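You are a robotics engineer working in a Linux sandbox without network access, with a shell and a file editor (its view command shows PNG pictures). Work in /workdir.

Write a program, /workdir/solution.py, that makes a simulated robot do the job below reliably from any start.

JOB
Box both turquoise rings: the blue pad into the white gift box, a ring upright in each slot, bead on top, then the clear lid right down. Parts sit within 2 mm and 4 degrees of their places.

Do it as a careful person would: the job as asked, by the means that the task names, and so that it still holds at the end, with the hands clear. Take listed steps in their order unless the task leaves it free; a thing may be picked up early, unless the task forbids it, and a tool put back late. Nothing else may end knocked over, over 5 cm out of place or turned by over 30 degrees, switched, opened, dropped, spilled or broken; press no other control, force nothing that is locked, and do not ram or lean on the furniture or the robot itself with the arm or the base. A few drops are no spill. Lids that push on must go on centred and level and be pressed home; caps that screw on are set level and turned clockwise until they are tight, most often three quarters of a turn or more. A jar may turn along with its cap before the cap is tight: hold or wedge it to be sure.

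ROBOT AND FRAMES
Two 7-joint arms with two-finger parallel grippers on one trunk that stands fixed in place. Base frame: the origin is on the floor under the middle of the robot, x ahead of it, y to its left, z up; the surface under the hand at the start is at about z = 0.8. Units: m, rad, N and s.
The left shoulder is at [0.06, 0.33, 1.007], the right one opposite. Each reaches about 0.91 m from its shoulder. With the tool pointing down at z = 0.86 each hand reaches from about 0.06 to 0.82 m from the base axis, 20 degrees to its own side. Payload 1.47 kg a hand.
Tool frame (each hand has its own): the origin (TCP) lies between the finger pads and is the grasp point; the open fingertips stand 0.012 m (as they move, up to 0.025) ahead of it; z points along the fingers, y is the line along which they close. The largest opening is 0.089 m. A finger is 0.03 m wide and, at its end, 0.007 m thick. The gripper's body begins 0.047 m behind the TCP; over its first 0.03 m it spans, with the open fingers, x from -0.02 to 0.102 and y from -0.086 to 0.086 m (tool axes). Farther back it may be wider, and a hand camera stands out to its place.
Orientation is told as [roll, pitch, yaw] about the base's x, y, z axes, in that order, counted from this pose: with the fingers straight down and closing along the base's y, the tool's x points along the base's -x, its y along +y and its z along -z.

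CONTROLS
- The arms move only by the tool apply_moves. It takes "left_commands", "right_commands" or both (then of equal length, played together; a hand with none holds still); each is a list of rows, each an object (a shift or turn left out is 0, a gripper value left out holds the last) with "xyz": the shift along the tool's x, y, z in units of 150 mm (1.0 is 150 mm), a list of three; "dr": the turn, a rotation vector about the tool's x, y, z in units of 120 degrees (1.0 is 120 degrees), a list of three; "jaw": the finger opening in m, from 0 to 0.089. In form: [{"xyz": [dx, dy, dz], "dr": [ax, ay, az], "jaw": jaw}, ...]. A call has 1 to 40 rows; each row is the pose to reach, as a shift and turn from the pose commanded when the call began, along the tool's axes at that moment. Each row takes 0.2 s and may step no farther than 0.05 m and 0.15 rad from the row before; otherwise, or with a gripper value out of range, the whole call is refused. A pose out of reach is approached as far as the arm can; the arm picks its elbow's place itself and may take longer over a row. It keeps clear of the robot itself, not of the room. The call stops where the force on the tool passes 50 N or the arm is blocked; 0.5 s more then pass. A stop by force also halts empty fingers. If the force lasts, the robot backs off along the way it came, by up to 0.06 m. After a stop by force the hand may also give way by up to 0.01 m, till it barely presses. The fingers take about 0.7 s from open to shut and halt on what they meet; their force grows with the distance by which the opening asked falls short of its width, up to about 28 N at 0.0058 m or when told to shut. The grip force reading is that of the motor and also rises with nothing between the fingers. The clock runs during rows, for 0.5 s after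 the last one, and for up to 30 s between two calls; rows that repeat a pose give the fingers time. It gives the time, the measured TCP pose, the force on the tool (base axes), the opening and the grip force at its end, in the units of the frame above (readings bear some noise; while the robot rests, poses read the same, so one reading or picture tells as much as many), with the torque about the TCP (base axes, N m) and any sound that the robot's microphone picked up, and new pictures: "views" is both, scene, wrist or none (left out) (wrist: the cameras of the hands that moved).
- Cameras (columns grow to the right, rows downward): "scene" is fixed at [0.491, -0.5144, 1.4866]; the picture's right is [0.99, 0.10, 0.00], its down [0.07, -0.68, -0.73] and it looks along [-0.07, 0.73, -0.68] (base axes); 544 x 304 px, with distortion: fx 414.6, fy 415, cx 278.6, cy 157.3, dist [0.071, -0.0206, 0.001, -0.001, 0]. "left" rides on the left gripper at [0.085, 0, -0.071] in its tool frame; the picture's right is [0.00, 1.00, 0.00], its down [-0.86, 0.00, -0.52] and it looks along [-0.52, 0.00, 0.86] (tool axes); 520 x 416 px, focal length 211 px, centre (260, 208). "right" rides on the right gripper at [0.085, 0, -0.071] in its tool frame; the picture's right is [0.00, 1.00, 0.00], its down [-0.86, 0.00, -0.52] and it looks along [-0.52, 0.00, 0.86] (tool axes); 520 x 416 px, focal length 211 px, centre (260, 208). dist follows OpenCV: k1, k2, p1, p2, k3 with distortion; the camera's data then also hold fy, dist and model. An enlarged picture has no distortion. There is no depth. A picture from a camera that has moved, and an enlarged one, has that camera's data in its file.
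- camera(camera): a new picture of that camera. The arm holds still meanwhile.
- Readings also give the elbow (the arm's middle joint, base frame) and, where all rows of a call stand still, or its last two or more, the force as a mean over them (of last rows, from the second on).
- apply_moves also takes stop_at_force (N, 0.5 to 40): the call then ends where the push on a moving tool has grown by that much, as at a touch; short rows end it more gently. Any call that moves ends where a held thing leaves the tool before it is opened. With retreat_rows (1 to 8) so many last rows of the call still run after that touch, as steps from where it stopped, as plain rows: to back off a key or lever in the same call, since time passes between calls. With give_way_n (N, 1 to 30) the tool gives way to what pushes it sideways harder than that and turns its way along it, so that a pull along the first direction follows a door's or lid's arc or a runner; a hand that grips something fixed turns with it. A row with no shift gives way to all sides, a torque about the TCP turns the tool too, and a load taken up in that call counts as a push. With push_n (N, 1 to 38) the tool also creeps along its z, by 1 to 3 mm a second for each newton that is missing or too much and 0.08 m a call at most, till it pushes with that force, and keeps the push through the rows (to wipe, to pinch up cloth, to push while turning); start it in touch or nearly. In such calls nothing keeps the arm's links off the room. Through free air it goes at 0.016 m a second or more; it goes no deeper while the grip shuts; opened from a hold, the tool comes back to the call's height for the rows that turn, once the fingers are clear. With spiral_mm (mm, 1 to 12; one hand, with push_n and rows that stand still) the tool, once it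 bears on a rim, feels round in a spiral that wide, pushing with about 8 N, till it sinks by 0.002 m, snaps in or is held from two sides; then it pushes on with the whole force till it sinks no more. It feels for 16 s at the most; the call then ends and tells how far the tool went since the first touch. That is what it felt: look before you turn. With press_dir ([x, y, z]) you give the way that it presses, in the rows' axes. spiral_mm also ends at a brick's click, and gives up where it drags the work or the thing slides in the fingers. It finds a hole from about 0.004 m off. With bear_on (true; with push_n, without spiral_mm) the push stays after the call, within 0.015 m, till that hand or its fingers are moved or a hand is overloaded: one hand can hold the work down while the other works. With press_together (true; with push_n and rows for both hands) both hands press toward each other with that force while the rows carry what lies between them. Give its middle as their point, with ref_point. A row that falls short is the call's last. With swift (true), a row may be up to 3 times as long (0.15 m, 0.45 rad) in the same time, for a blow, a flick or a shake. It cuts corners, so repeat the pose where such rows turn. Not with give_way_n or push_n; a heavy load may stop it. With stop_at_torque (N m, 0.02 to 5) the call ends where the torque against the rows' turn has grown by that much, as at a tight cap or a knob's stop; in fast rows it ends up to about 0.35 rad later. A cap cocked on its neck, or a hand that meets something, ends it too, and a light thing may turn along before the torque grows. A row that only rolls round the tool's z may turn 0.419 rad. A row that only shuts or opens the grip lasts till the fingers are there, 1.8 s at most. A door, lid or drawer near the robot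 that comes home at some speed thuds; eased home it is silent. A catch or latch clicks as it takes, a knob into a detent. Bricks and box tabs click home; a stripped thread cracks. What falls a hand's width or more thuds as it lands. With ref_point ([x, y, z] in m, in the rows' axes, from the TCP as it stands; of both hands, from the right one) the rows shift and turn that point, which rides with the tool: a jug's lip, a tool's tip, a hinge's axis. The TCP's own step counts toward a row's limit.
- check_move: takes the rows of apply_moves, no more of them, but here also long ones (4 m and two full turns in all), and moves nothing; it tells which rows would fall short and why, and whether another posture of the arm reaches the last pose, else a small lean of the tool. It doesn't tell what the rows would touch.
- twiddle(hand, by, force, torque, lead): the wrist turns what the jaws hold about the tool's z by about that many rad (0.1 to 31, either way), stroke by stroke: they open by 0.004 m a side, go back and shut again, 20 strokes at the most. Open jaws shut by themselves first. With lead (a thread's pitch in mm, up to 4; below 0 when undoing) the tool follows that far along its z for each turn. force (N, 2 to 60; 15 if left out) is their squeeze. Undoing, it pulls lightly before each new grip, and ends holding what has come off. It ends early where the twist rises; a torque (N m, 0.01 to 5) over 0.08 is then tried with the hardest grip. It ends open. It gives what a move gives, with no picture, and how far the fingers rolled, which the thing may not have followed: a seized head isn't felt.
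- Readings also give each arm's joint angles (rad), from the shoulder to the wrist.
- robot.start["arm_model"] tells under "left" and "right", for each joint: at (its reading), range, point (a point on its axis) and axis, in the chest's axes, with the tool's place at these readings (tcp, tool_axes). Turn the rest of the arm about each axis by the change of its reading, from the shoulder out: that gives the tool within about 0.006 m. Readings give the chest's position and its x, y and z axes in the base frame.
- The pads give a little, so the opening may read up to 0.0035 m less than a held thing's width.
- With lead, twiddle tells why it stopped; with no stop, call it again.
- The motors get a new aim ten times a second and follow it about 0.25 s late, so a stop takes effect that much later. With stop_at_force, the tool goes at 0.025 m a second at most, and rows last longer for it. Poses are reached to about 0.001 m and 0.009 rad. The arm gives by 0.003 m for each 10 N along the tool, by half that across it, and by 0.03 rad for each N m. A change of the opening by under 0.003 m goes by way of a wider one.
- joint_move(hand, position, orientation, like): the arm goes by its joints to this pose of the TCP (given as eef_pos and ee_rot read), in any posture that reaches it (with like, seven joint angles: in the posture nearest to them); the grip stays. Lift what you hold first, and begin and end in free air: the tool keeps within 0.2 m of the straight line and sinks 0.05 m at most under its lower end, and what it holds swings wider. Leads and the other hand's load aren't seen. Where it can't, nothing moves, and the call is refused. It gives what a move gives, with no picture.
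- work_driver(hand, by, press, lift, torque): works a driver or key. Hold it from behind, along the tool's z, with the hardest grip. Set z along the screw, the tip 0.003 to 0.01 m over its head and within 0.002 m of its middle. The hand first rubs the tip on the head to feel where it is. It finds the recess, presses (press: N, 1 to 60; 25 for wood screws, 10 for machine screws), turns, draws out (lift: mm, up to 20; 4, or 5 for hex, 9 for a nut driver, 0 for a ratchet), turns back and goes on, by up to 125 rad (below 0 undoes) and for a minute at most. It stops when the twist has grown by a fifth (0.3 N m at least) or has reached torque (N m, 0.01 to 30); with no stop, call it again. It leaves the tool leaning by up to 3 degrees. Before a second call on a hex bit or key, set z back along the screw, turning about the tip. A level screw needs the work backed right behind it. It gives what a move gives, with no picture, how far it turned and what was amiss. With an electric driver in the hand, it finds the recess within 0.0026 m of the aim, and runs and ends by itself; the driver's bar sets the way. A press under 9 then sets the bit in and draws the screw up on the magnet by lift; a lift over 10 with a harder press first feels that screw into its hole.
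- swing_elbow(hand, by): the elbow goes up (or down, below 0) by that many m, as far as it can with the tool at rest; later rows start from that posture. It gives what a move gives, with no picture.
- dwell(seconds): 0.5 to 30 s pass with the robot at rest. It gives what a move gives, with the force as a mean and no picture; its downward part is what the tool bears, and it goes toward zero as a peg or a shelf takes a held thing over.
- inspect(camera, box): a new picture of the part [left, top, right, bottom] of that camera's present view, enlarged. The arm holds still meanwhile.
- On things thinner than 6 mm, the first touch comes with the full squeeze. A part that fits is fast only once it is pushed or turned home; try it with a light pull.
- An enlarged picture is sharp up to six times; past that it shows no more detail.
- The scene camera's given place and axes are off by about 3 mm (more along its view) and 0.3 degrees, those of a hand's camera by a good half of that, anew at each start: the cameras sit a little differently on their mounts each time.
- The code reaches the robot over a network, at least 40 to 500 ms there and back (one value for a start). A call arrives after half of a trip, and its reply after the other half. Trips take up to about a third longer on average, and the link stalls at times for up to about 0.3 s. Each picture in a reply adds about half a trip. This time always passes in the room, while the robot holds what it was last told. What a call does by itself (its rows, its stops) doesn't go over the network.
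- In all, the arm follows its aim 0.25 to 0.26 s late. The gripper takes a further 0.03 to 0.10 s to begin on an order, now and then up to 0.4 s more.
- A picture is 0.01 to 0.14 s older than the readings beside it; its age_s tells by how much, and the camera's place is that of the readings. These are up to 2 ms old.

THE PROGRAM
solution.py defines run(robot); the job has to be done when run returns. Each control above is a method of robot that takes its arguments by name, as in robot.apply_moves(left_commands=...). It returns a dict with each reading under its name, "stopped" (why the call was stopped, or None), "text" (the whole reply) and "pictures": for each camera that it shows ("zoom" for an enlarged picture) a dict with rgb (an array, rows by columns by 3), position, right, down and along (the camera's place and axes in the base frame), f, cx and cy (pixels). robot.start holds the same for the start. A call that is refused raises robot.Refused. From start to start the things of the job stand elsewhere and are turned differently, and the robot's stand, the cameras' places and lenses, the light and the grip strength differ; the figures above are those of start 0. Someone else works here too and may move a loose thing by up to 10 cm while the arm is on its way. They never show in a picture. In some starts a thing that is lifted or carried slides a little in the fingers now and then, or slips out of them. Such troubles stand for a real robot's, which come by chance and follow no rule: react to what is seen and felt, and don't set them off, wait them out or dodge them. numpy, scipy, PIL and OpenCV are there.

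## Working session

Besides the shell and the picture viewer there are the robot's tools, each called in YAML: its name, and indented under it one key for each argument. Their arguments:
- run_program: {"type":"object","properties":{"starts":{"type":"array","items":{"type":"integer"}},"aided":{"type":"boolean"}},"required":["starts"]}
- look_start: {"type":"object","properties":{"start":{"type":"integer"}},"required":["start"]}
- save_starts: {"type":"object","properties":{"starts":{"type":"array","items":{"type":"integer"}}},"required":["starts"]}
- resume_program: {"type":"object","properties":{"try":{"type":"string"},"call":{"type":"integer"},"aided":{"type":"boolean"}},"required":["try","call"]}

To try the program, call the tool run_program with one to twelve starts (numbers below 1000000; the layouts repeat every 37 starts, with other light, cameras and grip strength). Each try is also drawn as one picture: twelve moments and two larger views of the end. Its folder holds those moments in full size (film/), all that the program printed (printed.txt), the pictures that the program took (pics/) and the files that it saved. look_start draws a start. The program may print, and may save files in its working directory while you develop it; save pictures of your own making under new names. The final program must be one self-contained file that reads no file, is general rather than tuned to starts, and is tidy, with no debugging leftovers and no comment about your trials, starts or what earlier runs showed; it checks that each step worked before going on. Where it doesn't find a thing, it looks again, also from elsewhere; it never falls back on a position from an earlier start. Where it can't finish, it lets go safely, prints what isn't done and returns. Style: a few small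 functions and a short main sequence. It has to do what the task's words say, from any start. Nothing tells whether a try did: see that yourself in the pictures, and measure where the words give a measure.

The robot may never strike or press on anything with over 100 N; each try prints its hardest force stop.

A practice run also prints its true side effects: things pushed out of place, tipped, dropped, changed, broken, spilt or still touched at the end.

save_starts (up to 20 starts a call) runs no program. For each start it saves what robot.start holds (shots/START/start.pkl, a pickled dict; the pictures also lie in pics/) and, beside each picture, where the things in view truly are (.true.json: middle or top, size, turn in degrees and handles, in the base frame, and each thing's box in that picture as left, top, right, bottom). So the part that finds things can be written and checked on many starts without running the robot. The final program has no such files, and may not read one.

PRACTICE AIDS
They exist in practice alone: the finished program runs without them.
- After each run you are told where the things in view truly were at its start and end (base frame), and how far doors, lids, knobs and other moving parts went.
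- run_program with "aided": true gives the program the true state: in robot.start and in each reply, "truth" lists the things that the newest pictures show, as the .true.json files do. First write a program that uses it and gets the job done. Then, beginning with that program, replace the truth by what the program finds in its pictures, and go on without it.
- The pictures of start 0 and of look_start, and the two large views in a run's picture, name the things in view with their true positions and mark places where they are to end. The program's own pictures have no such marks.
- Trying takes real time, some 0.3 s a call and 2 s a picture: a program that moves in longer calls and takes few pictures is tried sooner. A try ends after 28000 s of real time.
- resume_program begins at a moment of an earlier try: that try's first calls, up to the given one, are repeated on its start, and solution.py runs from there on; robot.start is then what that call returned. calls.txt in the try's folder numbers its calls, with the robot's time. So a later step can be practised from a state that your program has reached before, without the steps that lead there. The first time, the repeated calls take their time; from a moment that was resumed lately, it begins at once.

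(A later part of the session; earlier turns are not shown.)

run_program:
  starts: [32,35,74,55,100,101,102,103,104,105,106,107]

```text
start 32: the program ran to its end; ended at 709 s after 399 calls; force stops 0; side effects: none; picture: runs/028_start32/film.png
truly, at the start (base frame, m): gift box middle [0.675, -0.071, 0.809], turned -46.0 degrees; slotted pad middle [0.509, 0.053, 0.81], turned -116.0 degrees; turquoise ring middle [0.45, -0.038, 0.82], turned -95.0 degrees; turquoise ring middle [0.576, -0.046, 0.813], turned -51.0 degrees; clear lid middle [0.625, -0.197, 0.817], turned -92.0 degrees; side nippers middle [0.476, -0.394, 0.806], turned 92.0 degrees; side nippers handle middle [0.514, -0.399, 0.806], turned to 25.0 degrees (shut 25.0, open 0.0); ring holder middle [0.471, -0.04, 0.809], turned -95.0 degrees; lamp shade middle [0.617, -0.493, 1.149], turned to 0.0 degrees (shut -40.0, open 40.0); drying cloth middle [0.551, 0.253, 0.801]; round-nose pliers handle middle [0.674, -0.4, 0.806], turned to 18.3 degrees (shut 18.0, open 0.0); round-nose pliers middle [0.704, -0.374, 0.805], turned -32.0 degrees; crimping pliers middle [0.548, -0.588, 0.805], turned 10.0 degrees; flat-nose pliers middle [0.689, -0.482, 0.805], turned -6.0 degrees
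truly, at the end (base frame, m): gift box middle [0.677, -0.069, 0.809], turned -47.0 degrees; slotted pad middle [0.677, -0.069, 0.814], turned -137.0 degrees; turquoise ring middle [0.669, -0.061, 0.826], turned 43.0 degrees; turquoise ring middle [0.684, -0.077, 0.826], turned -137.0 degrees; clear lid middle [0.677, -0.069, 0.829], turned -137.0 degrees; side nippers middle [0.476, -0.394, 0.806], turned 92.0 degrees; side nippers handle middle [0.514, -0.399, 0.806], turned to 25.0 degrees (shut 25.0, open 0.0); drying cloth middle [0.551, 0.253, 0.801]; lamp shade middle [0.617, -0.493, 1.149], turned to 0.0 degrees (shut -40.0, open 40.0); ring holder middle [0.471, -0.04, 0.809], turned -95.0 degrees; round-nose pliers handle middle [0.674, -0.4, 0.806], turned to 18.3 degrees (shut 18.0, open 0.0); round-nose pliers middle [0.704, -0.374, 0.805], turned -32.0 degrees; flat-nose pliers middle [0.689, -0.482, 0.805], turned -6.0 degrees; crimping pliers handle middle [0.546, -0.618, 0.805], turned to 15.8 degrees (shut 16.0, open 0.0)
truly, parts that move: side nippers handle turns from 25 (shut) to 0 (open) degrees: 25 at the start, 25 to 25 on the way, 25 at the end; lamp shade turns from -40 (shut) to 40 (open) degrees: 0 at the start, 0 to 0 on the way, 0 at the end; round-nose pliers handle turns from 18 (shut) to 0 (open) degrees: 18.3 at the start, 18.3 to 18.3 on the way, 18.3 at the end; flat-nose pliers handle turns from 13 (shut) to 0 (open) degrees: 13.4 at the start, 13.4 to 13.4 on the way, 13.4 at the end; crimping pliers handle turns from 16 (shut) to 0 (open) degrees: 15.8 at the start, 15.8 to 15.8 on the way, 15.8 at the end
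[306] Trouble: the right hand met something or lost its load
[709] Both rings are boxed.

start 35: the program ran to its end; ended at 785 s after 439 calls; force stops 0; side effects: none; picture: runs/028_start35/film.png
truly, at the start (base frame, m): gift box middle [0.665, -0.079, 0.809], turned -83.0 degrees; slotted pad middle [0.503, 0.102, 0.81], turned -125.0 degrees; turquoise ring middle [0.444, 0.022, 0.813], turned -14.0 degrees; turquoise ring middle [0.649, 0.039, 0.813], turned -15.0 degrees; clear lid middle [0.653, -0.183, 0.817], turned -56.0 degrees; drying cloth middle [0.601, 0.253, 0.801]; ring holder middle [0.52, -0.017, 0.809], turned -90.0 degrees; side nippers middle [0.526, -0.394, 0.806], turned 92.0 degrees; side nippers handle middle [0.564, -0.399, 0.806], turned to 25.0 degrees (shut 25.0, open 0.0); lamp shade middle [0.667, -0.493, 1.149], turned to 0.0 degrees (shut -40.0, open 40.0)
truly, at the end (base frame, m): gift box middle [0.664, -0.079, 0.809], turned -83.0 degrees; slotted pad middle [0.664, -0.078, 0.814], turned -83.0 degrees; turquoise ring middle [0.653, -0.08, 0.826], turned -83.0 degrees; turquoise ring middle [0.674, -0.077, 0.826], turned -83.0 degrees; clear lid middle [0.664, -0.079, 0.829], turned -83.0 degrees; side nippers middle [0.526, -0.394, 0.806], turned 92.0 degrees; side nippers handle middle [0.564, -0.399, 0.806], turned to 25.0 degrees (shut 25.0, open 0.0); drying cloth middle [0.601, 0.253, 0.801]; lamp shade middle [0.667, -0.493, 1.149], turned to 0.0 degrees (shut -40.0, open 40.0); ring holder middle [0.519, -0.017, 0.809], turned -91.0 degrees; crimping pliers middle [0.598, -0.588, 0.805], turned 10.0 degrees; round-nose pliers handle middle [0.724, -0.4, 0.806], turned to 18.3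 degrees (shut 18.0, open 0.0)
truly, parts that move: side nippers handle turns from 25 (shut) to 0 (open) degrees: 25 at the start, 25 to 25 on the way, 25 at the end; lamp shade turns from -40 (shut) to 40 (open) degrees: 0 at the start, 0 to 0 on the way, 0 at the end; round-nose pliers handle turns from 18 (shut) to 0 (open) degrees: 18.3 at the start, 18.3 to 18.3 on the way, 18.3 at the end; flat-nose pliers handle turns from 13 (shut) to 0 (open) degrees: 13.4 at the start, 13.4 to 13.4 on the way, 13.4 at the end; nylon-jaw pliers handle turns from 19 (shut) to 0 (open) degrees: 19.1 at the start, 19.1 to 19.1 on the way, 19.1 at the end
[185] Trouble: the right hand met something or lost its load
[511] Trouble: the right hand met something or lost its load
[785] Both rings are boxed.

start 74: the program ran to its end; ended at 578 s after 335 calls; force stops 0; side effects: none; picture: runs/028_start74/film.png
truly, at the start (base frame, m): gift box middle [0.605, 0.083, 0.809], turned 157.0 degrees; slotted pad middle [0.649, 0.195, 0.81], turned 29.0 degrees; turquoise ring middle [0.509, -0.08, 0.813], turned 36.0 degrees; turquoise ring middle [0.481, 0.007, 0.813], turned -51.0 degrees; clear lid middle [0.648, -0.022, 0.817], turned 7.0 degrees; ring holder middle [0.47, 0.083, 0.809], turned -90.0 degrees; side nippers middle [0.477, -0.294, 0.806], turned 92.0 degrees; lamp shade middle [0.617, -0.393, 1.149], turned to 0.0 degrees (shut -40.0, open 40.0); side nippers handle middle [0.514, -0.299, 0.806], turned to 25.0 degrees (shut 25.0, open 0.0); drying cloth middle [0.551, 0.353, 0.801]
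truly, at the end (base frame, m): gift box middle [0.603, 0.083, 0.809], turned 156.0 degrees; slotted pad middle [0.603, 0.083, 0.814], turned 66.0 degrees; turquoise ring middle [0.612, 0.079, 0.826], turned 66.0 degrees; turquoise ring middle [0.593, 0.087, 0.826], turned -114.0 degrees; clear lid middle [0.603, 0.084, 0.829], turned -24.0 degrees; side nippers middle [0.477, -0.294, 0.806], turned 92.0 degrees; side nippers handle middle [0.514, -0.299, 0.806], turned to 25.0 degrees (shut 25.0, open 0.0); lamp shade middle [0.617, -0.393, 1.149], turned to 0.0 degrees (shut -40.0, open 40.0); drying cloth middle [0.551, 0.353, 0.801]; ring holder middle [0.47, 0.083, 0.809], turned -90.0 degrees; crimping pliers middle [0.548, -0.488, 0.805], turned 10.0 degrees; crimping pliers handle middle [0.547, -0.517, 0.805], turned to 15.8 degrees (shut 16.0, open 0.0); round-nose pliers handle middle [0.674, -0.299, 0.806], turned to 18.3 degrees (shut 18.0, open 0.0); flat-nose pliers middle [0.689, -0.382, 0.805], turned -6.0 degrees; flat-nose pliers handle middle [0.676, -0.413, 0.806], turned to 13.4 degrees (shut 13.0, open 0.0); round-nose pliers middle [0.704, -0.274, 0.805], turned -32.0 degrees
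truly, parts that move: lamp shade turns from -40 (shut) to 40 (open) degrees: 0 at the start, 0 to 0 on the way, 0 at the end; side nippers handle turns from 25 (shut) to 0 (open) degrees: 25 at the start, 25 to 25 on the way, 25 at the end; round-nose pliers handle turns from 18 (shut) to 0 (open) degrees: 18.3 at the start, 18.3 to 18.3 on the way, 18.3 at the end; crimping pliers handle turns from 16 (shut) to 0 (open) degrees: 15.8 at the start, 15.8 to 15.8 on the way, 15.8 at the end; flat-nose pliers handle turns from 13 (shut) to 0 (open) degrees: 13.4 at the start, 13.4 to 13.4 on the way, 13.4 at the end
[342] Trouble: the lid has slipped
[578] Both rings are boxed.

start 55: the program ran to its end; ended at 5373 s after 3413 calls; force stops 0; side effects: none; picture: runs/028_start55/film.png
truly, at the start (base frame, m): gift box middle [0.708, 0.042, 0.809], turned -170.0 degrees; slotted pad middle [0.596, 0.113, 0.81], turned -93.0 degrees; turquoise ring middle [0.471, -0.189, 0.813], turned 68.0 degrees; turquoise ring middle [0.617, -0.06, 0.813], turned -4.0 degrees; clear lid middle [0.626, -0.162, 0.817], turned 169.0 degrees; ring holder middle [0.52, -0.017, 0.809], turned -90.0 degrees; drying cloth middle [0.601, 0.253, 0.801]; side nippers middle [0.527, -0.394, 0.806], turned 92.0 degrees; side nippers handle middle [0.564, -0.399, 0.806], turned to 25.0 degrees (shut 25.0, open 0.0)
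truly, at the end (base frame, m): gift box middle [0.707, 0.039, 0.809], turned -177.0 degrees; slotted pad middle [0.707, 0.039, 0.814], turned -178.0 degrees; turquoise ring middle [0.707, 0.029, 0.826], turned -176.0 degrees; turquoise ring middle [0.707, 0.05, 0.826], turned -178.0 degrees; clear lid middle [0.685, -0.225, 0.817], turned 171.0 degrees; side nippers middle [0.527, -0.394, 0.806], turned 92.0 degrees; side nippers handle middle [0.564, -0.399, 0.806], turned to 25.0 degrees (shut 25.0, open 0.0); drying cloth middle [0.601, 0.252, 0.801]; ring holder middle [0.518, -0.018, 0.809], turned -91.0 degrees; crimping pliers middle [0.598, -0.588, 0.805], turned 10.0 degrees
truly, parts that move: side nippers handle turns from 25 (shut) to 0 (open) degrees: 25 at the start, 25 to 25 on the way, 25 at the end; round-nose pliers handle turns from 18 (shut) to 0 (open) degrees: 18.3 at the start, 18.3 to 18.3 on the way, 18.3 at the end; flat-nose pliers handle turns from 13 (shut) to 0 (open) degrees: 13.4 at the start, 13.4 to 13.4 on the way, 13.4 at the end
[502] Trouble: the left hand met something or lost its load
[721] Trouble: the left hand met something or lost its load
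[1457] Trouble: the lid cannot be found
[2209] Trouble: the lid cannot be found
[2357] Trouble: the pad is not where it was
[2717] Trouble: the lid cannot be found
[3164] Trouble: the lid cannot be found
[3385] Trouble: the left hand did not get where it was sent
[3690] Trouble: the lid cannot be found
[4318] Trouble: the lid cannot be found
[4782] Trouble: the lid cannot be found
[5360] Trouble: the lid cannot be found
[5373] Not in place: lid

start 100: the program ran to its end; ended at 444 s after 244 calls; force stops 0; side effects: none; picture: runs/028_start100/film.png
truly, at the start (base frame, m): gift box middle [0.655, 0.045, 0.809], turned 54.0 degrees; slotted pad middle [0.478, 0.045, 0.81], turned 170.0 degrees; turquoise ring middle [0.548, -0.078, 0.813], turned -151.0 degrees; turquoise ring middle [0.616, -0.017, 0.813], turned -5.0 degrees; clear lid middle [0.701, -0.068, 0.817], turned 86.0 degrees; ring holder middle [0.52, -0.017, 0.809], turned -90.0 degrees; drying cloth middle [0.601, 0.253, 0.801]; side nippers middle [0.527, -0.394, 0.806], turned 92.0 degrees; side nippers handle middle [0.564, -0.399, 0.806], turned to 25.0 degrees (shut 25.0, open 0.0)
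truly, at the end (base frame, m): gift box middle [0.657, 0.047, 0.809], turned 55.0 degrees; slotted pad middle [0.657, 0.047, 0.814], turned -125.0 degrees; turquoise ring middle [0.665, 0.041, 0.826], turned -126.0 degrees; turquoise ring middle [0.648, 0.053, 0.826], turned 55.0 degrees; clear lid middle [0.657, 0.047, 0.829], turned 145.0 degrees; side nippers middle [0.527, -0.394, 0.806], turned 92.0 degrees; side nippers handle middle [0.564, -0.399, 0.806], turned to 25.0 degrees (shut 25.0, open 0.0); drying cloth middle [0.601, 0.253, 0.801]; ring holder middle [0.52, -0.017, 0.809], turned -90.0 degrees; crimping pliers middle [0.598, -0.588, 0.805], turned 10.0 degrees; round-nose pliers handle middle [0.724, -0.399, 0.806], turned to 18.3 degrees (shut 18.0, open 0.0)
truly, parts that move: side nippers handle turns from 25 (shut) to 0 (open) degrees: 25 at the start, 25 to 25 on the way, 25 at the end; round-nose pliers handle turns from 18 (shut) to 0 (open) degrees: 18.3 at the start, 18.3 to 18.3 on the way, 18.3 at the end
[444] Both rings are boxed.

start 101: the program ran to its end; ended at 410 s after 249 calls; force stops 0; side effects: none; picture: runs/028_start101/film.png
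truly, at the start (base frame, m): gift box middle [0.687, -0.022, 0.809], turned -37.0 degrees; slotted pad middle [0.55, 0.057, 0.81], turned 153.0 degrees; turquoise ring middle [0.522, -0.064, 0.813], turned -124.0 degrees; turquoise ring middle [0.59, -0.067, 0.813], turned -132.0 degrees; clear lid middle [0.704, -0.142, 0.817], turned -23.0 degrees; ring holder middle [0.57, -0.017, 0.809], turned -90.0 degrees; side nippers middle [0.576, -0.394, 0.806], turned 92.0 degrees; side nippers handle middle [0.614, -0.399, 0.806], turned to 25.0 degrees (shut 25.0, open 0.0); drying cloth middle [0.651, 0.253, 0.801]; lamp shade middle [0.717, -0.493, 1.149], turned to 0.0 degrees (shut -40.0, open 40.0)
truly, at the end (base frame, m): gift box middle [0.686, -0.025, 0.809], turned -37.0 degrees; slotted pad middle [0.686, -0.025, 0.814], turned 143.0 degrees; turquoise ring middle [0.692, -0.017, 0.826], turned -37.0 degrees; turquoise ring middle [0.68, -0.034, 0.826], turned 143.0 degrees; clear lid middle [0.686, -0.025, 0.829], turned -37.0 degrees; side nippers middle [0.576, -0.394, 0.806], turned 92.0 degrees; side nippers handle middle [0.614, -0.399, 0.806], turned to 25.0 degrees (shut 25.0, open 0.0); drying cloth middle [0.651, 0.253, 0.801]; lamp shade middle [0.717, -0.493, 1.149], turned to 0.0 degrees (shut -40.0, open 40.0); ring holder middle [0.57, -0.017, 0.809], turned -90.0 degrees
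truly, parts that move: side nippers handle turns from 25 (shut) to 0 (open) degrees: 25 at the start, 25 to 25 on the way, 25 at the end; lamp shade turns from -40 (shut) to 40 (open) degrees: 0 at the start, 0 to 0 on the way, 0 at the end; round-nose pliers handle turns from 18 (shut) to 0 (open) degrees: 18.3 at the start, 18.3 to 18.3 on the way, 18.3 at the end
[410] Both rings are boxed.

start 102: the program ran to its end; ended at 401 s after 232 calls; force stops 0; side effects: none; picture: runs/028_start102/film.png
truly, at the start (base frame, m): gift box middle [0.611, 0.015, 0.809], turned 72.0 degrees; slotted pad middle [0.543, 0.144, 0.81], turned 36.0 degrees; turquoise ring middle [0.479, 0.086, 0.813], turned -56.0 degrees; turquoise ring middle [0.459, -0.061, 0.813], turned -36.0 degrees; clear lid middle [0.59, -0.099, 0.817], turned -140.0 degrees; drying cloth middle [0.551, 0.303, 0.801]; ring holder middle [0.47, 0.033, 0.809], turned -90.0 degrees; lamp shade middle [0.617, -0.443, 1.149], turned to 0.0 degrees (shut -40.0, open 40.0); side nippers middle [0.477, -0.344, 0.806], turned 92.0 degrees; side nippers handle middle [0.514, -0.349, 0.806], turned to 25.0 degrees (shut 25.0, open 0.0)
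truly, at the end (base frame, m): gift box middle [0.61, 0.016, 0.809], turned 71.0 degrees; slotted pad middle [0.61, 0.016, 0.814], turned 71.0 degrees; turquoise ring middle [0.599, 0.019, 0.826], turned -109.0 degrees; turquoise ring middle [0.619, 0.012, 0.826], turned -109.0 degrees; clear lid middle [0.609, 0.015, 0.829], turned 161.0 degrees; side nippers middle [0.477, -0.344, 0.806], turned 92.0 degrees; side nippers handle middle [0.514, -0.349, 0.806], turned to 25.0 degrees (shut 25.0, open 0.0); drying cloth middle [0.551, 0.303, 0.801]; ring holder middle [0.47, 0.033, 0.809], turned -90.0 degrees; crimping pliers middle [0.548, -0.538, 0.805], turned 10.0 degrees; round-nose pliers handle middle [0.674, -0.349, 0.806], turned to 18.3 degrees (shut 18.0, open 0.0); crimping pliers handle middle [0.547, -0.567, 0.805], turned to 15.8 degrees (shut 16.0, open 0.0); round-nose pliers middle [0.704, -0.324, 0.805], turned -32.0 degrees; flat-nose pliers middle [0.689, -0.432, 0.805], turned -6.0 degrees; flat-nose pliers handle middle [0.676, -0.463, 0.806], turned to 13.4 degrees (shut 13.0, open 0.0)
truly, parts that move: lamp shade turns from -40 (shut) to 40 (open) degrees: 0 at the start, 0 to 0 on the way, 0 at the end; side nippers handle turns from 25 (shut) to 0 (open) degrees: 25 at the start, 25 to 25 on the way, 25 at the end; round-nose pliers handle turns from 18 (shut) to 0 (open) degrees: 18.3 at the start, 18.3 to 18.3 on the way, 18.3 at the end; flat-nose pliers handle turns from 13 (shut) to 0 (open) degrees: 13.4 at the start, 13.4 to 13.4 on the way, 13.4 at the end; crimping pliers handle turns from 16 (shut) to 0 (open) degrees: 15.8 at the start, 15.8 to 15.8 on the way, 15.8 at the end
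[401] Both rings are boxed.

start 103: the program ran to its end; ended at 345 s after 224 calls; force stops 0; side effects: none; picture: runs/028_start103/film.png
truly, at the start (base frame, m): gift box middle [0.641, -0.043, 0.809], turned 59.0 degrees; slotted pad middle [0.547, 0.096, 0.81], turned 51.0 degrees; turquoise ring middle [0.498, -0.081, 0.813], turned -92.0 degrees; turquoise ring middle [0.567, -0.008, 0.813], turned 162.0 degrees; clear lid middle [0.533, -0.153, 0.817], turned -8.0 degrees; drying cloth middle [0.551, 0.253, 0.801]; ring holder middle [0.47, -0.017, 0.809], turned -90.0 degrees; side nippers middle [0.476, -0.394, 0.806], turned 92.0 degrees; side nippers handle middle [0.514, -0.399, 0.806], turned to 25.0 degrees (shut 25.0, open 0.0); round-nose pliers middle [0.704, -0.374, 0.805], turned -32.0 degrees; round-nose pliers handle middle [0.674, -0.4, 0.806], turned to 18.3 degrees (shut 18.0, open 0.0)
truly, at the end (base frame, m): gift box middle [0.642, -0.042, 0.809], turned 58.0 degrees; slotted pad middle [0.641, -0.042, 0.814], turned -32.0 degrees; turquoise ring middle [0.647, -0.033, 0.826], turned -32.0 degrees; turquoise ring middle [0.636, -0.051, 0.826], turned 148.0 degrees; clear lid middle [0.642, -0.042, 0.829], turned 58.0 degrees; side nippers middle [0.476, -0.394, 0.806], turned 92.0 degrees; side nippers handle middle [0.514, -0.399, 0.806], turned to 25.0 degrees (shut 25.0, open 0.0); drying cloth middle [0.551, 0.253, 0.801]; ring holder middle [0.47, -0.017, 0.809], turned -90.0 degrees; round-nose pliers handle middle [0.674, -0.4, 0.806], turned to 18.3 degrees (shut 18.0, open 0.0); round-nose pliers middle [0.704, -0.374, 0.805], turned -32.0 degrees; flat-nose pliers middle [0.689, -0.482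, 0.805], turned -6.0 degrees; crimping pliers handle middle [0.546, -0.618, 0.805], turned to 15.8 degrees (shut 16.0, open 0.0)
truly, parts that move: side nippers handle turns from 25 (shut) to 0 (open) degrees: 25 at the start, 25 to 25 on the way, 25 at the end; round-nose pliers handle turns from 18 (shut) to 0 (open) degrees: 18.3 at the start, 18.3 to 18.3 on the way, 18.3 at the end; flat-nose pliers handle turns from 13 (shut) to 0 (open) degrees: 13.4 at the start, 13.4 to 13.4 on the way, 13.4 at the end; crimping pliers handle turns from 16 (shut) to 0 (open) degrees: 15.8 at the start, 15.8 to 15.8 on the way, 15.8 at the end
[345] Both rings are boxed.

start 104: the program ran to its end; ended at 466 s after 267 calls; force stops 0; side effects: none; picture: runs/028_start104/film.png
truly, at the start (base frame, m): gift box middle [0.691, -0.066, 0.809], turned 123.0 degrees; slotted pad middle [0.619, 0.031, 0.81], turned 42.0 degrees; turquoise ring middle [0.514, 0.001, 0.813], turned -135.0 degrees; turquoise ring middle [0.583, -0.132, 0.813], turned -93.0 degrees; clear lid middle [0.665, -0.199, 0.817], turned -39.0 degrees; ring holder middle [0.57, -0.067, 0.809], turned -90.0 degrees; drying cloth middle [0.651, 0.203, 0.801]
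truly, at the end (base frame, m): gift box middle [0.693, -0.065, 0.809], turned 121.0 degrees; slotted pad middle [0.693, -0.066, 0.814], turned 31.0 degrees; turquoise ring middle [0.688, -0.057, 0.826], turned -150.0 degrees; turquoise ring middle [0.698, -0.074, 0.826], turned -149.0 degrees; clear lid middle [0.692, -0.065, 0.829], turned -59.0 degrees; side nippers middle [0.576, -0.444, 0.806], turned 92.0 degrees; side nippers handle middle [0.614, -0.449, 0.806], turned to 25.0 degrees (shut 25.0, open 0.0); drying cloth middle [0.651, 0.203, 0.801]; ring holder middle [0.57, -0.067, 0.809], turned -90.0 degrees; lamp shade middle [0.717, -0.543, 1.149], turned to 0.0 degrees (shut -40.0, open 40.0)
truly, parts that move: side nippers handle turns from 25 (shut) to 0 (open) degrees: 25 at the start, 25 to 25 on the way, 25 at the end; round-nose pliers handle turns from 18 (shut) to 0 (open) degrees: 18.3 at the start, 18.3 to 18.3 on the way, 18.3 at the end; lamp shade turns from -40 (shut) to 40 (open) degrees: 0 at the start, 0 to 0 on the way, 0 at the end
[466] Both rings are boxed.

start 105: the program ran to its end; ended at 595 s after 352 calls; force stops 0; side effects: none; picture: runs/028_start105/film.png
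truly, at the start (base frame, m): gift box middle [0.708, -0.042, 0.809], turned -3.0 degrees; slotted pad middle [0.667, 0.069, 0.81], turned -86.0 degrees; turquoise ring middle [0.484, 0.072, 0.813], turned -128.0 degrees; turquoise ring middle [0.546, -0.12, 0.813], turned -179.0 degrees; clear lid middle [0.621, -0.138, 0.817], turned -1.0 degrees; ring holder middle [0.52, -0.017, 0.809], turned -90.0 degrees; drying cloth middle [0.601, 0.253, 0.801]; side nippers middle [0.526, -0.394, 0.806], turned 92.0 degrees; side nippers handle middle [0.564, -0.399, 0.806], turned to 25.0 degrees (shut 25.0, open 0.0); lamp shade middle [0.667, -0.493, 1.149], turned to 0.0 degrees (shut -40.0, open 40.0)
truly, at the end (base frame, m): gift box middle [0.709, -0.043, 0.809], turned -3.0 degrees; slotted pad middle [0.709, -0.044, 0.814], turned -3.0 degrees; turquoise ring middle [0.712, -0.033, 0.825], turned -3.0 degrees; turquoise ring middle [0.541, -0.017, 0.82], turned -90.0 degrees; clear lid middle [0.621, -0.138, 0.817], turned -1.0 degrees; side nippers middle [0.526, -0.394, 0.806], turned 92.0 degrees; side nippers handle middle [0.564, -0.399, 0.806], turned to 25.0 degrees (shut 25.0, open 0.0); drying cloth middle [0.601, 0.253, 0.801]; lamp shade middle [0.667, -0.493, 1.149], turned to 0.0 degrees (shut -40.0, open 40.0); ring holder middle [0.52, -0.017, 0.809], turned -90.0 degrees; crimping pliers middle [0.598, -0.588, 0.805], turned 10.0 degrees; round-nose pliers handle middle [0.724, -0.4, 0.806], turned to 18.3 degrees (shut 18.0, open 0.0)
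truly, parts that move: side nippers handle turns from 25 (shut) to 0 (open) degrees: 25 at the start, 25 to 25 on the way, 25 at the end; lamp shade turns from -40 (shut) to 40 (open) degrees: 0 at the start, 0 to 0 on the way, 0 at the end; round-nose pliers handle turns from 18 (shut) to 0 (open) degrees: 18.3 at the start, 18.3 to 18.3 on the way, 18.3 at the end
[399] Trouble: no way to take hold of the second ring
[424] Trouble: no way to take hold of the second ring
[450] Trouble: no way to take hold of the second ring
[478] Trouble: no way to take hold of the second ring
[505] Trouble: no way to take hold of the second ring
[530] Trouble: no way to take hold of the second ring
[556] Trouble: no way to take hold of the second ring
[582] Trouble: no way to take hold of the second ring
[594] Not in place: first ring, second ring, lid

start 106: the program ran to its end; ended at 412 s after 263 calls; force stops 0; side effects: none; picture: runs/028_start106/film.png
truly, at the start (base frame, m): gift box middle [0.675, -0.071, 0.809], turned -46.0 degrees; slotted pad middle [0.509, 0.053, 0.81], turned -116.0 degrees; turquoise ring middle [0.45, -0.038, 0.82], turned -95.0 degrees; turquoise ring middle [0.576, -0.046, 0.813], turned -51.0 degrees; clear lid middle [0.625, -0.197, 0.817], turned -92.0 degrees; drying cloth middle [0.551, 0.253, 0.801]; side nippers middle [0.476, -0.394, 0.806], turned 92.0 degrees; ring holder middle [0.471, -0.04, 0.809], turned -95.0 degrees; side nippers handle middle [0.514, -0.399, 0.806], turned to 25.0 degrees (shut 25.0, open 0.0); lamp shade middle [0.617, -0.493, 1.149], turned to 0.0 degrees (shut -40.0, open 40.0); round-nose pliers handle middle [0.674, -0.4, 0.806], turned to 18.3 degrees (shut 18.0,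 open 0.0); round-nose pliers middle [0.704, -0.374, 0.805], turned -32.0 degrees; crimping pliers middle [0.548, -0.588, 0.805], turned 10.0 degrees
truly, at the end (base frame, m): gift box middle [0.676, -0.068, 0.809], turned -46.0 degrees; slotted pad middle [0.676, -0.068, 0.814], turned -136.0 degrees; turquoise ring middle [0.669, -0.061, 0.826], turned -136.0 degrees; turquoise ring middle [0.684, -0.075, 0.826], turned -136.0 degrees; clear lid middle [0.675, -0.068, 0.829], turned -137.0 degrees; side nippers middle [0.476, -0.394, 0.806], turned 92.0 degrees; side nippers handle middle [0.514, -0.399, 0.806], turned to 25.0 degrees (shut 25.0, open 0.0); drying cloth middle [0.551, 0.253, 0.801]; lamp shade middle [0.617, -0.493, 1.149], turned to 0.0 degrees (shut -40.0, open 40.0); ring holder middle [0.471, -0.04, 0.809], turned -95.0 degrees; round-nose pliers handle middle [0.674, -0.4, 0.806], turned to 18.3 degrees (shut 18.0, open 0.0); round-nose pliers middle [0.704, -0.374, 0.805], turned -32.0 degrees; flat-nose pliers middle [0.689, -0.482, 0.805], turned -6.0 degrees; crimping pliers handle middle [0.546, -0.618, 0.805], turned to 15.8 degrees (shut 16.0, open 0.0)
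truly, parts that move: side nippers handle turns from 25 (shut) to 0 (open) degrees: 25 at the start, 25 to 25 on the way, 25 at the end; lamp shade turns from -40 (shut) to 40 (open) degrees: 0 at the start, 0 to 0 on the way, 0 at the end; round-nose pliers handle turns from 18 (shut) to 0 (open) degrees: 18.3 at the start, 18.3 to 18.3 on the way, 18.3 at the end; flat-nose pliers handle turns from 13 (shut) to 0 (open) degrees: 13.4 at the start, 13.4 to 13.4 on the way, 13.4 at the end; crimping pliers handle turns from 16 (shut) to 0 (open) degrees: 15.8 at the start, 15.8 to 15.8 on the way, 15.8 at the end
[412] Both rings are boxed.

start 107: the program ran to its end; ended at 487 s after 291 calls; force stops 0; side effects: none; picture: runs/028_start107/film.png
truly, at the start (base frame, m): gift box middle [0.588, 0.121, 0.809], turned 118.0 degrees; slotted pad middle [0.606, 0.026, 0.81], turned -92.0 degrees; turquoise ring middle [0.475, -0.062, 0.813], turned 76.0 degrees; turquoise ring middle [0.548, -0.025, 0.813], turned 121.0 degrees; clear lid middle [0.577, -0.091, 0.817], turned -157.0 degrees; ring holder middle [0.47, 0.033, 0.809], turned -90.0 degrees; drying cloth middle [0.551, 0.303, 0.801]; side nippers middle [0.476, -0.344, 0.806], turned 92.0 degrees; side nippers handle middle [0.514, -0.349, 0.806], turned to 25.0 degrees (shut 25.0, open 0.0); lamp shade middle [0.617, -0.443, 1.149], turned to 0.0 degrees (shut -40.0, open 40.0); round-nose pliers handle middle [0.674, -0.35, 0.806], turned to 18.3 degrees (shut 18.0, open 0.0); round-nose pliers middle [0.704, -0.324, 0.805], turned -32.0 degrees; flat-nose pliers middle [0.689, -0.432, 0.805], turned -6.0 degrees; crimping pliers middle [0.548, -0.538, 0.805], turned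 10.0 degrees
truly, at the end (base frame, m): gift box middle [0.591, 0.118, 0.809], turned 111.0 degrees; slotted pad middle [0.591, 0.118, 0.814], turned -69.0 degrees; turquoise ring middle [0.582, 0.114, 0.826], turned 111.0 degrees; turquoise ring middle [0.601, 0.121, 0.826], turned 111.0 degrees; clear lid middle [0.59, 0.118, 0.829], turned -69.0 degrees; side nippers middle [0.476, -0.344, 0.806], turned 92.0 degrees; side nippers handle middle [0.514, -0.349, 0.806], turned to 25.0 degrees (shut 25.0, open 0.0); lamp shade middle [0.617, -0.443, 1.149], turned to 0.0 degrees (shut -40.0, open 40.0); drying cloth middle [0.551, 0.303, 0.801]; ring holder middle [0.47, 0.033, 0.809], turned -90.0 degrees; crimping pliers middle [0.548, -0.538, 0.805], turned 10.0 degrees; round-nose pliers handle middle [0.674, -0.35, 0.806], turned to 18.3 degrees (shut 18.0, open 0.0); crimping pliers handle middle [0.546, -0.568, 0.805], turned to 15.8 degrees (shut 16.0, open 0.0); round-nose pliers middle [0.704, -0.324, 0.805], turned -32.0 degrees; flat-nose pliers middle [0.689, -0.432, 0.805], turned -6.0 degrees; flat-nose pliers handle middle [0.676, -0.463, 0.806], turned to 13.4 degrees (shut 13.0, open 0.0)
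truly, parts that move: side nippers handle turns from 25 (shut) to 0 (open) degrees: 25 at the start, 25 to 25 on the way, 25 at the end; lamp shade turns from -40 (shut) to 40 (open) degrees: 0 at the start, 0 to 0 on the way, 0 at the end; round-nose pliers handle turns from 18 (shut) to 0 (open) degrees: 18.3 at the start, 18.3 to 18.3 on the way, 18.3 at the end; flat-nose pliers handle turns from 13 (shut) to 0 (open) degrees: 13.4 at the start, 13.4 to 13.4 on the way, 13.4 at the end; crimping pliers handle turns from 16 (shut) to 0 (open) degrees: 15.8 at the start, 15.8 to 15.8 on the way, 15.8 at the end
[487] Both rings are boxed.
```

```bash
cd /workdir; sh dev/sum2.sh runs/028_start55 runs/028_start105 runs/028_start74 runs/028_start32 runs/028_start35 | cut -c1-260
```

```text
== runs/028_start55
[259] pad>box l w45 gc8 l12/12:
[478] first>pad l w11 gc0 l10/9: DROP [502]d met something or lost its load;
[700] second>pad l w11 gc0 l10/10: DROP [721]d met something or lost its load;
[802] first>ring holder r w15 gc21 l51/30: s2.0
[873] first>pad l w11 gc0 l2/9: s12.0 s1.7
[957] second>ring holder r w15 gc23 l51/30:
[1039] second>pad l w11 gc3 l15/15: [1128]   STOP short ['right hand out of reach, approached as far as th [1130]   STOP short ['right hand out of reach, approached as far as th [1132]   STOP short ['right hand out of reach, approached as far as th [1134]   ST
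[1686] second>pad l w15 gc19 l29/30: hand(-0.0 -0.2 -2.2|0 0 1 q0.87) NS(0.1 0.4 0.1|-0 0 5)
[1898] second>pad l w15 gc19 l25/25: s2.5 [2001]   STOP short ['right hand out of reach, approached as far as th [2004]   STOP short ['right hand out of reach, approached as far as th [2006]   STOP short ['right hand out of reach, approached as far as th [2008
[2299] second>pad l w15 gc19 l29/30: hand(-0.1 0.8 -2.9|-0 0 2 q0.85) [2357]the pad is not where it was; [2717]the lid cannot be found; [3138]   STOP short ['left hand out of reach, approached as far as the [3140]   STOP short ['left hand out of reach, approac
[3330] second>pad l w15 gc19 l29/30: hand(-0.0 0.3 -3.0|-0 0 1 q0.88) [3371]   STOP short ['left hand out of reach, approached as far as the [3373]   STOP short ['left hand out of reach, approached as far as the [3375]   STOP short ['left hand out of reach, ap
== runs/028_start105
[115] pad>box l w45 gc14 l24/23:
[181] first>pad r w11 gc0 l10/10: s2.3
[239] second>pad r w11 gc0 l15/15: hand(-0.1 1.4 0.6|7 0 -1 q0.92) s5.8 NS(10.4 0.7 -4.3|12 52 7)
[322] first>ring holder r w11 gc0 l9/9: s12.0 s1.3 NS(10.4 0.7 -4.3|12 52 7) [399] to take hold of the second ring; NS(-10.5 -0.1 -4.1|2 -53 -3) [424] to take hold of the second ring; NS(-10.9 -0.2 -5.3|0 -58 -1) [450] to take hold of the second ring; NS(-10.9
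== runs/028_start74
[105] pad>box l w45 gc0 l0/0: hand(0.6 0.1 -7.3|0 0 -0 q0.98)
[155] first>pad l w11 gc0 l0/0:
[215] second>pad l w11 gc0 l0/0: s1.8
[312] lid>box r w58 gc0 l8/8: hand(0.0 0.0 -0.0|-0 -0 -0 q0.09) [342]the lid has slipped; NS(-4.6 2.4 3.6|0 -5 -2)
[392] lid>None l w58 gc0 l4/0: hand(-0.1 -0.1 -4.1|-0 -0 -0 q0.99) s3.5
[506] lid>box l w58 gc0 l0/0: s2.2 [578] Both rings are boxed.
== runs/028_start32
[140] pad>box r w45 gc0 l0/0:
[203] first>pad r w11 gc0 l5/4: hand(-0.1 -0.5 -1.6|-1 0 0 q0.86)
[274] second>pad r w11 gc0 l5/4: DROP [306]d met something or lost its load;
[376] second>None l w19.6 gc32 l0/0:
[439] second>pad r w15 gc23 l51/30: NS(0.5 -0.0 0.4|-0 0 -6)
[505] second>pad r w15 gc19 l5/5: s12.4 hand(0.2 -0.0 -0.0|-0 -0 -4 q0.84) s12.1
[634] lid>box r w58 gc0 l4/3: [709] Both rings are boxed.
== runs/028_start35
[103] pad>box r w45 gc0 l0/0:
[157] first>pad r w11 gc0 l10/9: DROP [185]d met something or lost its load;
[333] second>pad r w11 gc0 l0/0: s2.6
[404] first>None l w25.5 gc22 l0/0: hand(1.8 0.3 0.1|3 -5 -1 q0.73) s2.4
[475] first>ring holder r w15 gc23 l51/30: DROP [511]d met something or lost its load;
[579] first>ring holder r w15 gc23 l51/30: s3.5
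[640] first>pad r w11 gc0 l0/0: s2.7
[722] lid>box r w58 gc0 l0/0: [785] Both rings are boxed.
```

```bash
cd /workdir && awk -F'[][]' '$2>1030 && $2<2420' runs/028_start55/trace.txt | grep -v "feel\|settle" | awk '!/fit lid/ || /\[ ?6[6-9].* -2/' | cut -c1-150 | head -120
```

```text
[1039] ROUTE second ring left to pad cost 25.4 w 11 gc 3.0 open 19 ['(tw126 ln15 st568)', '(tw34 ln15 st587)'] 1.2s
[1060]  took second ring 11.2
[1067]   in hand [-0.12 -0.09 -0.29] [-0.09 -0.03 -0.08] q 0.94 open 11.2
[1067]   fit pad [707.41  41.85 803.84] yaw 8.9 tilt 0.1 q 0.94 1 c0.81 0.1s ov210
[1093]   fit pad [706.6   43.55 804.03] yaw 9.7 tilt 0.7 q 0.96 2 c0.74 2.3s ov211
[1093]   fit ring [705.21  53.88 822.44] yaw 8.0 tilt 0.0 [705.21  53.88 835.24] q 0.93 2.2s
[1093] SEATED first ring [ 0.37 -0.03  0.11] [ 0.    0.   -1.67]
[1107]   fit pad [706.81  43.38 803.91] yaw 9.5 tilt 0.2 q 0.93 2 c0.80 0.1s ov214
[1107]   fit ring [708.18  33.35 822.27] yaw 5.7 tilt 0.0 [708.18  33.35 835.07] q 0.9 1.5s
[1107] SEATED second ring [-0.29  0.33  0.06] [-0.  -0.  -3.8]
[1128]   STOP short ['right hand out of reach, approached as far as the arm can: row 5 (row 5: the arm is stretched; short by 0.002 m and 0.105 rad)']
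[1130]   STOP short ['right hand out of reach, approached as far as the arm can: row 2 (row 2: the arm is stretched; short by 0.004 m and 0.105 rad)']
[1132]   STOP short ['right hand out of reach, approached as far as the arm can: row 2 (row 2: the arm is stretched; short by 0.003 m and 0.087 rad)']
[1134]   STOP short ['right hand out of reach, approached as far as the arm can: row 2 (row 2: the arm is stretched; short by 0.003 m and 0.105 rad)']
[1140]   STOP short ['right hand out of reach, approached as far as the arm can: row 1 (row 1: the arm is stretched; short by 0.002 m and 0.07 rad)'] 
[1142]   STOP short ['right hand out of reach, approached as far as the arm can: row 1 (row 1: the arm is stretched; short by 0.002 m and 0.087 rad)']
[1144]   STOP short ['right hand out of reach, approached as far as the arm can: row 1 (row 1: the arm is stretched; short by 0.001 m and 0.087 rad)']
[1145]   STOP short ['right hand out of reach, approached as far as the arm can: row 1 (row 1: the arm is stretched; short by 0.002 m and 0.087 rad)']
[1174]   fit lid [ 685.81 -217.04  799.65] yaw 81.2 tilt 0.5 q 0.17 1 c0.12 1.0s ov231
[1275]   STOP short ['left hand out of reach, approached as far as the arm can: row 9 (row 9: the arm is stretched; short by 0.017 m and 0.035 rad)'] 
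[1278]   STOP short ['left hand out of reach, approached as far as the arm can: row 1 (row 1: the arm is stretched; short by 0.025 m and 0.035 rad)'] 
[1280]   STOP short ['left hand out of reach, approached as far as the arm can: row 1 (row 1: the arm is stretched; short by 0.03 m and 0.052 rad)'] [
[1282]   STOP short ['left hand out of reach, approached as far as the arm can: row 1 (row 1: the arm is stretched; short by 0.032 m and 0.052 rad)'] 
[1285]   STOP short ['left hand out of reach, approached as far as the arm can: row 1 (row 1: the arm is stretched; short by 0.006 m and 0.07 rad)'] [
[1286]   STOP short ['left hand out of reach, approached as far as the arm can: row 1 (row 1: the arm is stretched; short by 0.006 m and 0.087 rad)'] 
[1288]   STOP short ['left hand out of reach, approached as far as the arm can: row 1 (row 1: the arm is stretched; short by 0.006 m and 0.07 rad)'] [
[1290]   STOP short ['left hand out of reach, approached as far as the arm can: row 1 (row 1: the arm is stretched; short by 0.006 m and 0.07 rad)'] [
[1295]   STOP short ['left hand out of reach, approached as far as the arm can: row 1 (row 1: the arm is stretched; short by 0.006 m and 0.07 rad)'] [
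[1297]   STOP short ['left hand out of reach, approached as far as the arm can: row 1 (row 1: the arm is stretched; short by 0.005 m and 0.07 rad)'] [
[1299]   STOP short ['left hand out of reach, approached as far as the arm can: row 1 (row 1: the arm is stretched; short by 0.006 m and 0.07 rad)'] [
[1301]   STOP short ['left hand out of reach, approached as far as the arm can: row 1 (row 1: the arm is stretched; short by 0.005 m and 0.07 rad)'] [
[1365]   STOP short ['right hand out of reach, approached as far as the arm can: row 9 (row 9: the arm is stretched; short by 0.003 m and 0.07 rad)'] 
[1374]   STOP short ['right hand out of reach, approached as far as the arm can: row 8 (row 8: the arm is stretched; short by 0.002 m and 0.087 rad)']
[1377]   STOP short ['right hand out of reach, approached as far as the arm can: row 3 (row 3: the arm is stretched; short by 0.003 m and 0.07 rad)'] 
[1430]   STOP short ['left hand out of reach, approached as far as the arm can: row 9 (row 9: the arm is stretched; short by 0.019 m and 0.035 rad)'] 
[1432]   STOP short ['left hand out of reach, approached as far as the arm can: row 1 (row 1: the arm is stretched; short by 0.025 m and 0.035 rad)'] 
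[1434]   STOP short ['left hand out of reach, approached as far as the arm can: row 1 (row 1: the arm is stretched; short by 0.033 m and 0.052 rad)'] 
[1436]   STOP short ['left hand out of reach, approached as far as the arm can: row 1 (row 1: the arm is stretched; short by 0.034 m and 0.052 rad)'] 
[1439]   STOP short ['left hand out of reach, approached as far as the arm can: row 1 (row 1: the arm is stretched; short by 0.005 m and 0.087 rad)'] 
[1441]   STOP short ['left hand out of reach, approached as far as the arm can: row 1 (row 1: the arm is stretched; short by 0.006 m and 0.07 rad)'] [
[1443]   STOP short ['left hand out of reach, approached as far as the arm can: row 1 (row 1: the arm is stretched; short by 0.006 m and 0.07 rad)'] [
[1445]   STOP short ['left hand out of reach, approached as far as the arm can: row 1 (row 1: the arm is stretched; short by 0.006 m and 0.07 rad)'] [
[1450]   STOP short ['left hand out of reach, approached as far as the arm can: row 1 (row 1: the arm is stretched; short by 0.005 m and 0.07 rad)'] [
[1452]   STOP short ['left hand out of reach, approached as far as the arm can: row 1 (row 1: the arm is stretched; short by 0.006 m and 0.07 rad)'] [
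[1454]   STOP short ['left hand out of reach, approached as far as the arm can: row 1 (row 1: the arm is stretched; short by 0.006 m and 0.07 rad)'] [
[1456]   STOP short ['left hand out of reach, approached as far as the arm can: row 1 (row 1: the arm is stretched; short by 0.006 m and 0.07 rad)'] [
[1457] Trouble: the lid cannot be found
[1495]   fit lid [ 686.62 -218.74  799.13] yaw 81.4 tilt 0.7 q 0.41 1 c0.30 1.7s ov297
[1676]   fit box [706.73  42.97 800.24] yaw 9.5 tilt 0.0 q 0.91 2 c0.69 0.1s ov345
[1676]   fit pad [706.88  43.51 804.07] yaw 9.5 tilt 0.5 q 0.9 2 c0.78 0.2s ov346
[1676] SEATED pad [0.24 0.51 0.03] [ 0.41 -0.33 -0.04]
[1686]   fit pad [707.14  43.48 803.96] yaw 9.4 tilt 0.6 q 0.88 2 c0.80 2.8s ov347
[1686]   fit ring [708.51  33.39 822.63] yaw -176.3 tilt 0.0 [708.51  33.39 835.43] q 0.83 2.3s
[1686] NOT SEATED second ring [ 0.31 -0.27  0.37] [-0.    0.   -5.71]
[1686] ROUTE second ring left to pad cost 31.8 w 15 gc 19 open 23 ['(tw118 ln29 st589)', '(tw123 ln30 st579)'] 0.4s
[1712]  took second ring 15.2
[1717]   in hand [-0.02 -0.18 -2.16] [0.3  0.05 1.24] q 0.87 open 15.2
[1717]   fit pad [706.77  43.33 803.6 ] yaw 9.4 tilt 0.7 q 0.61 1 c0.24 1.2s ov352
[1774]   fit lid [ 685.49 -216.74  799.8 ] yaw 81.1 tilt 0.5 q 0.45 1 c0.32 1.8s ov362
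[1898]   fit pad [706.64  42.63 803.78] yaw 11.0 tilt 0.3 q 0.92 2 c0.81 0.2s ov395
[1898]   fit ring [708.68  32.75 822.22] yaw 15.5 tilt 0.0 [708.68  32.75 835.02] q 0.88 1.7s
[1898] NOT SEATED second ring [0.11 0.36 0.14] [-0.01  0.    4.52]
[1898] ROUTE second ring left to pad cost 29.8 w 15 gc 19 open 23 ['(tw130 ln25 st579)', '(tw125 ln25 st586)'] 0.6s
[1922]  took second ring 15.299999999999999
[1927]   in hand [-0.06  0.41  0.13] [-0.11 -0.04 -0.03] q 0.81 open 15.299999999999999
[1927]   fit pad [706.69  41.95 803.37] yaw 10.4 tilt 0.2 q 0.86 1 c0.34 1.2s ov400
[1963]   fit pad [706.46  41.25 803.61] yaw 9.1 tilt 0.4 q 0.9 2 c0.81 0.2s ov401
[1963]   fit ring [707.98  31.27 822.08] yaw 5.7 tilt 0.0 [707.97  31.27 834.88] q 0.92 1.3s
[1963] SEATED second ring [-0.09  0.35  0.17] [ 0.03 -0.02 -3.44]
[1975]   fit pad [706.55  41.67 804.06] yaw 9.2 tilt 0.6 q 0.9 2 c0.76 1.6s ov404
[1975]   fit ring [704.73  51.91 822.47] yaw 8.8 tilt 0.0 [704.73  51.91 835.27] q 0.88 1.7s
[1975] SEATED first ring [-0.17 -0.05  0.11] [-0.   -0.   -0.38]
[2001]   STOP short ['right hand out of reach, approached as far as the arm can: row 6 (row 6: the arm is stretched; short by 0.003 m and 0.105 rad)']
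[2004]   STOP short ['right hand out of reach, approached as far as the arm can: row 2 (row 2: the arm is stretched; short by 0.003 m and 0.105 rad)']
[2006]   STOP short ['right hand out of reach, approached as far as the arm can: row 2 (row 2: the arm is stretched; short by 0.003 m and 0.105 rad)']
[2008]   STOP short ['right hand out of reach, approached as far as the arm can: row 2 (row 2: the arm is stretched; short by 0.003 m and 0.105 rad)']
[2014]   STOP short ['right hand out of reach, approached as far as the arm can: row 1 (row 1: the arm is stretched; short by 0.002 m and 0.07 rad)'] 
[2016]   STOP short ['right hand out of reach, approached as far as the arm can: row 1 (row 1: the arm is stretched; short by 0.001 m and 0.087 rad)']
[2018]   STOP short ['right hand out of reach, approached as far as the arm can: row 1 (row 1: the arm is stretched; short by 0.002 m and 0.07 rad)'] 
[2020]   STOP short ['right hand out of reach, approached as far as the arm can: row 1 (row 1: the arm is stretched; short by 0.002 m and 0.087 rad)']
[2050]   fit lid [ 686.28 -218.25  799.04] yaw 81.4 tilt 0.7 q 0.48 1 c0.35 1.7s ov419
[2209] Trouble: the lid cannot be found
[2258]   fit lid [ 685.02 -224.79  799.62] yaw 80.6 tilt 0.2 q 0.94 1 c0.37 0.9s ov473
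[2274]   fit box [706.4   41.38 800.19] yaw 9.6 tilt 0.1 q 0.93 2 c0.89 1.3s ov474
[2274]   fit pad [706.34  41.59 803.77] yaw 9.1 tilt 0.3 q 0.9 2 c0.78 0.2s ov475
[2274] SEATED pad [-0.02  0.21 -0.22] [-0.26  0.17 -0.5 ]
[2285]   fit pad [706.49  41.59 803.72] yaw 9.1 tilt 0.2 q 0.83 2 c0.81 2.8s ov476
[2285]   fit ring [704.65  52.2  822.08] yaw 6.8 tilt 0.0 [704.65  52.2  834.88] q 0.93 2.1s
[2285] SEATED first ring [-0.13  0.32  0.05] [-0.   -0.   -2.25]
[2299]   fit pad [706.55  41.09 804.19] yaw 9.0 tilt 0.6 q 0.88 2 c0.80 2.8s ov479
[2299]   fit ring [707.96  31.31 822.64] yaw 4.5 tilt 0.0 [707.96  31.31 835.44] q 0.9 2.3s
[2299] NOT SEATED second ring [-0.14  0.56  0.14] [ 0.    0.   -4.54]
[2299] ROUTE second ring left to pad cost 31.7 w 15 gc 19 open 27 ['(tw119 ln29 st588)', '(tw123 ln30 st579)'] 0.7s
[2319]  took second ring 15.4
[2324]   in hand [-0.08  0.77 -2.91] [-0.27  0.1   1.75] q 0.85 open 15.4
[2324]   fit pad [707.14  41.36 803.69] yaw 8.6 tilt 0.6 q 0.34 1 c0.15 1.2s ov484
[2324]   fit pad [694.09  40.59 801.49] yaw 99.0 tilt 3.1 q 0.82 1 c0.45 1.4s ov485
[2341]   in hand [-0.02  0.05 -0.01] [-0.04  0.    0.02] q 0.79 open 15.4
[2341]   fit pad [694.74  40.31 801.49] yaw -171.5 tilt 3.0 q 0.0 1 c0.00 1.2s ov487
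[2341]   fit pad [706.35  41.01 803.55] yaw 9.1 tilt 0.8 q 0.91 1 c0.73 1.4s ov488
[2357]   in hand [-0.04  0.01  0.02] [-0.23 -0.   -0.02] q 0.83 open 15.4
[2357]   fit pad [704.88  40.76 804.56] yaw 9.0 tilt 0.6 q 0.57 1 c0.24 1.5s ov490
[2357]   fit pad [693.39  41.5  800.05] yaw -83.3 tilt 1.8 q 0.59 1 c0.42 1.1s ov491
[2357] Trouble: the pad is not where it was
[2391]   fit pad [722.03  49.1  800.47] yaw 9.5 tilt 0.5 q 0.43 1 c0.42 0.9s ov492
[2391]   fit pad [346.33 -78.01 800.35] yaw 90.5 tilt 0.7 q 0.36 1 c0.33 0.8s ov493
[2391]   fit box [705.93  40.15 800.3 ] yaw 5.9 tilt 0.0 q 0.66 1 c0.81 0.6s ov494
[2391]   fit box [854.91 -95.89 800.3 ] yaw 4.0 tilt 0.0 q 0.43 1 c0.43 0.8s ov495
[2391]   fit box [515.95 175.88 800.3 ] yaw -2.5 tilt 0.0 q 0.35 1 c0.36 0.8s ov496
[2391]   fit box [663.16 169.32 800.3 ] yaw 83.1 tilt 0.0 q 0.25 1 c0.82 0.7s ov497
[2391]   fit box [510.59 -67.65 800.3 ] yaw -0.1 tilt 0.0 q 0.26 1 c0.15 0.8s ov498
[2391]   fit box [ 689.65 -346.3   800.3 ] yaw 65.5 tilt 0.0 q 0.32 1 c0.49 0.4s ov499
[2412]   fit ring False False q 0.0 0.0s
[2418]   fit ring False False q 0.0 0.0s
[2418]   fit ring False False q 0.0 0.0s
```

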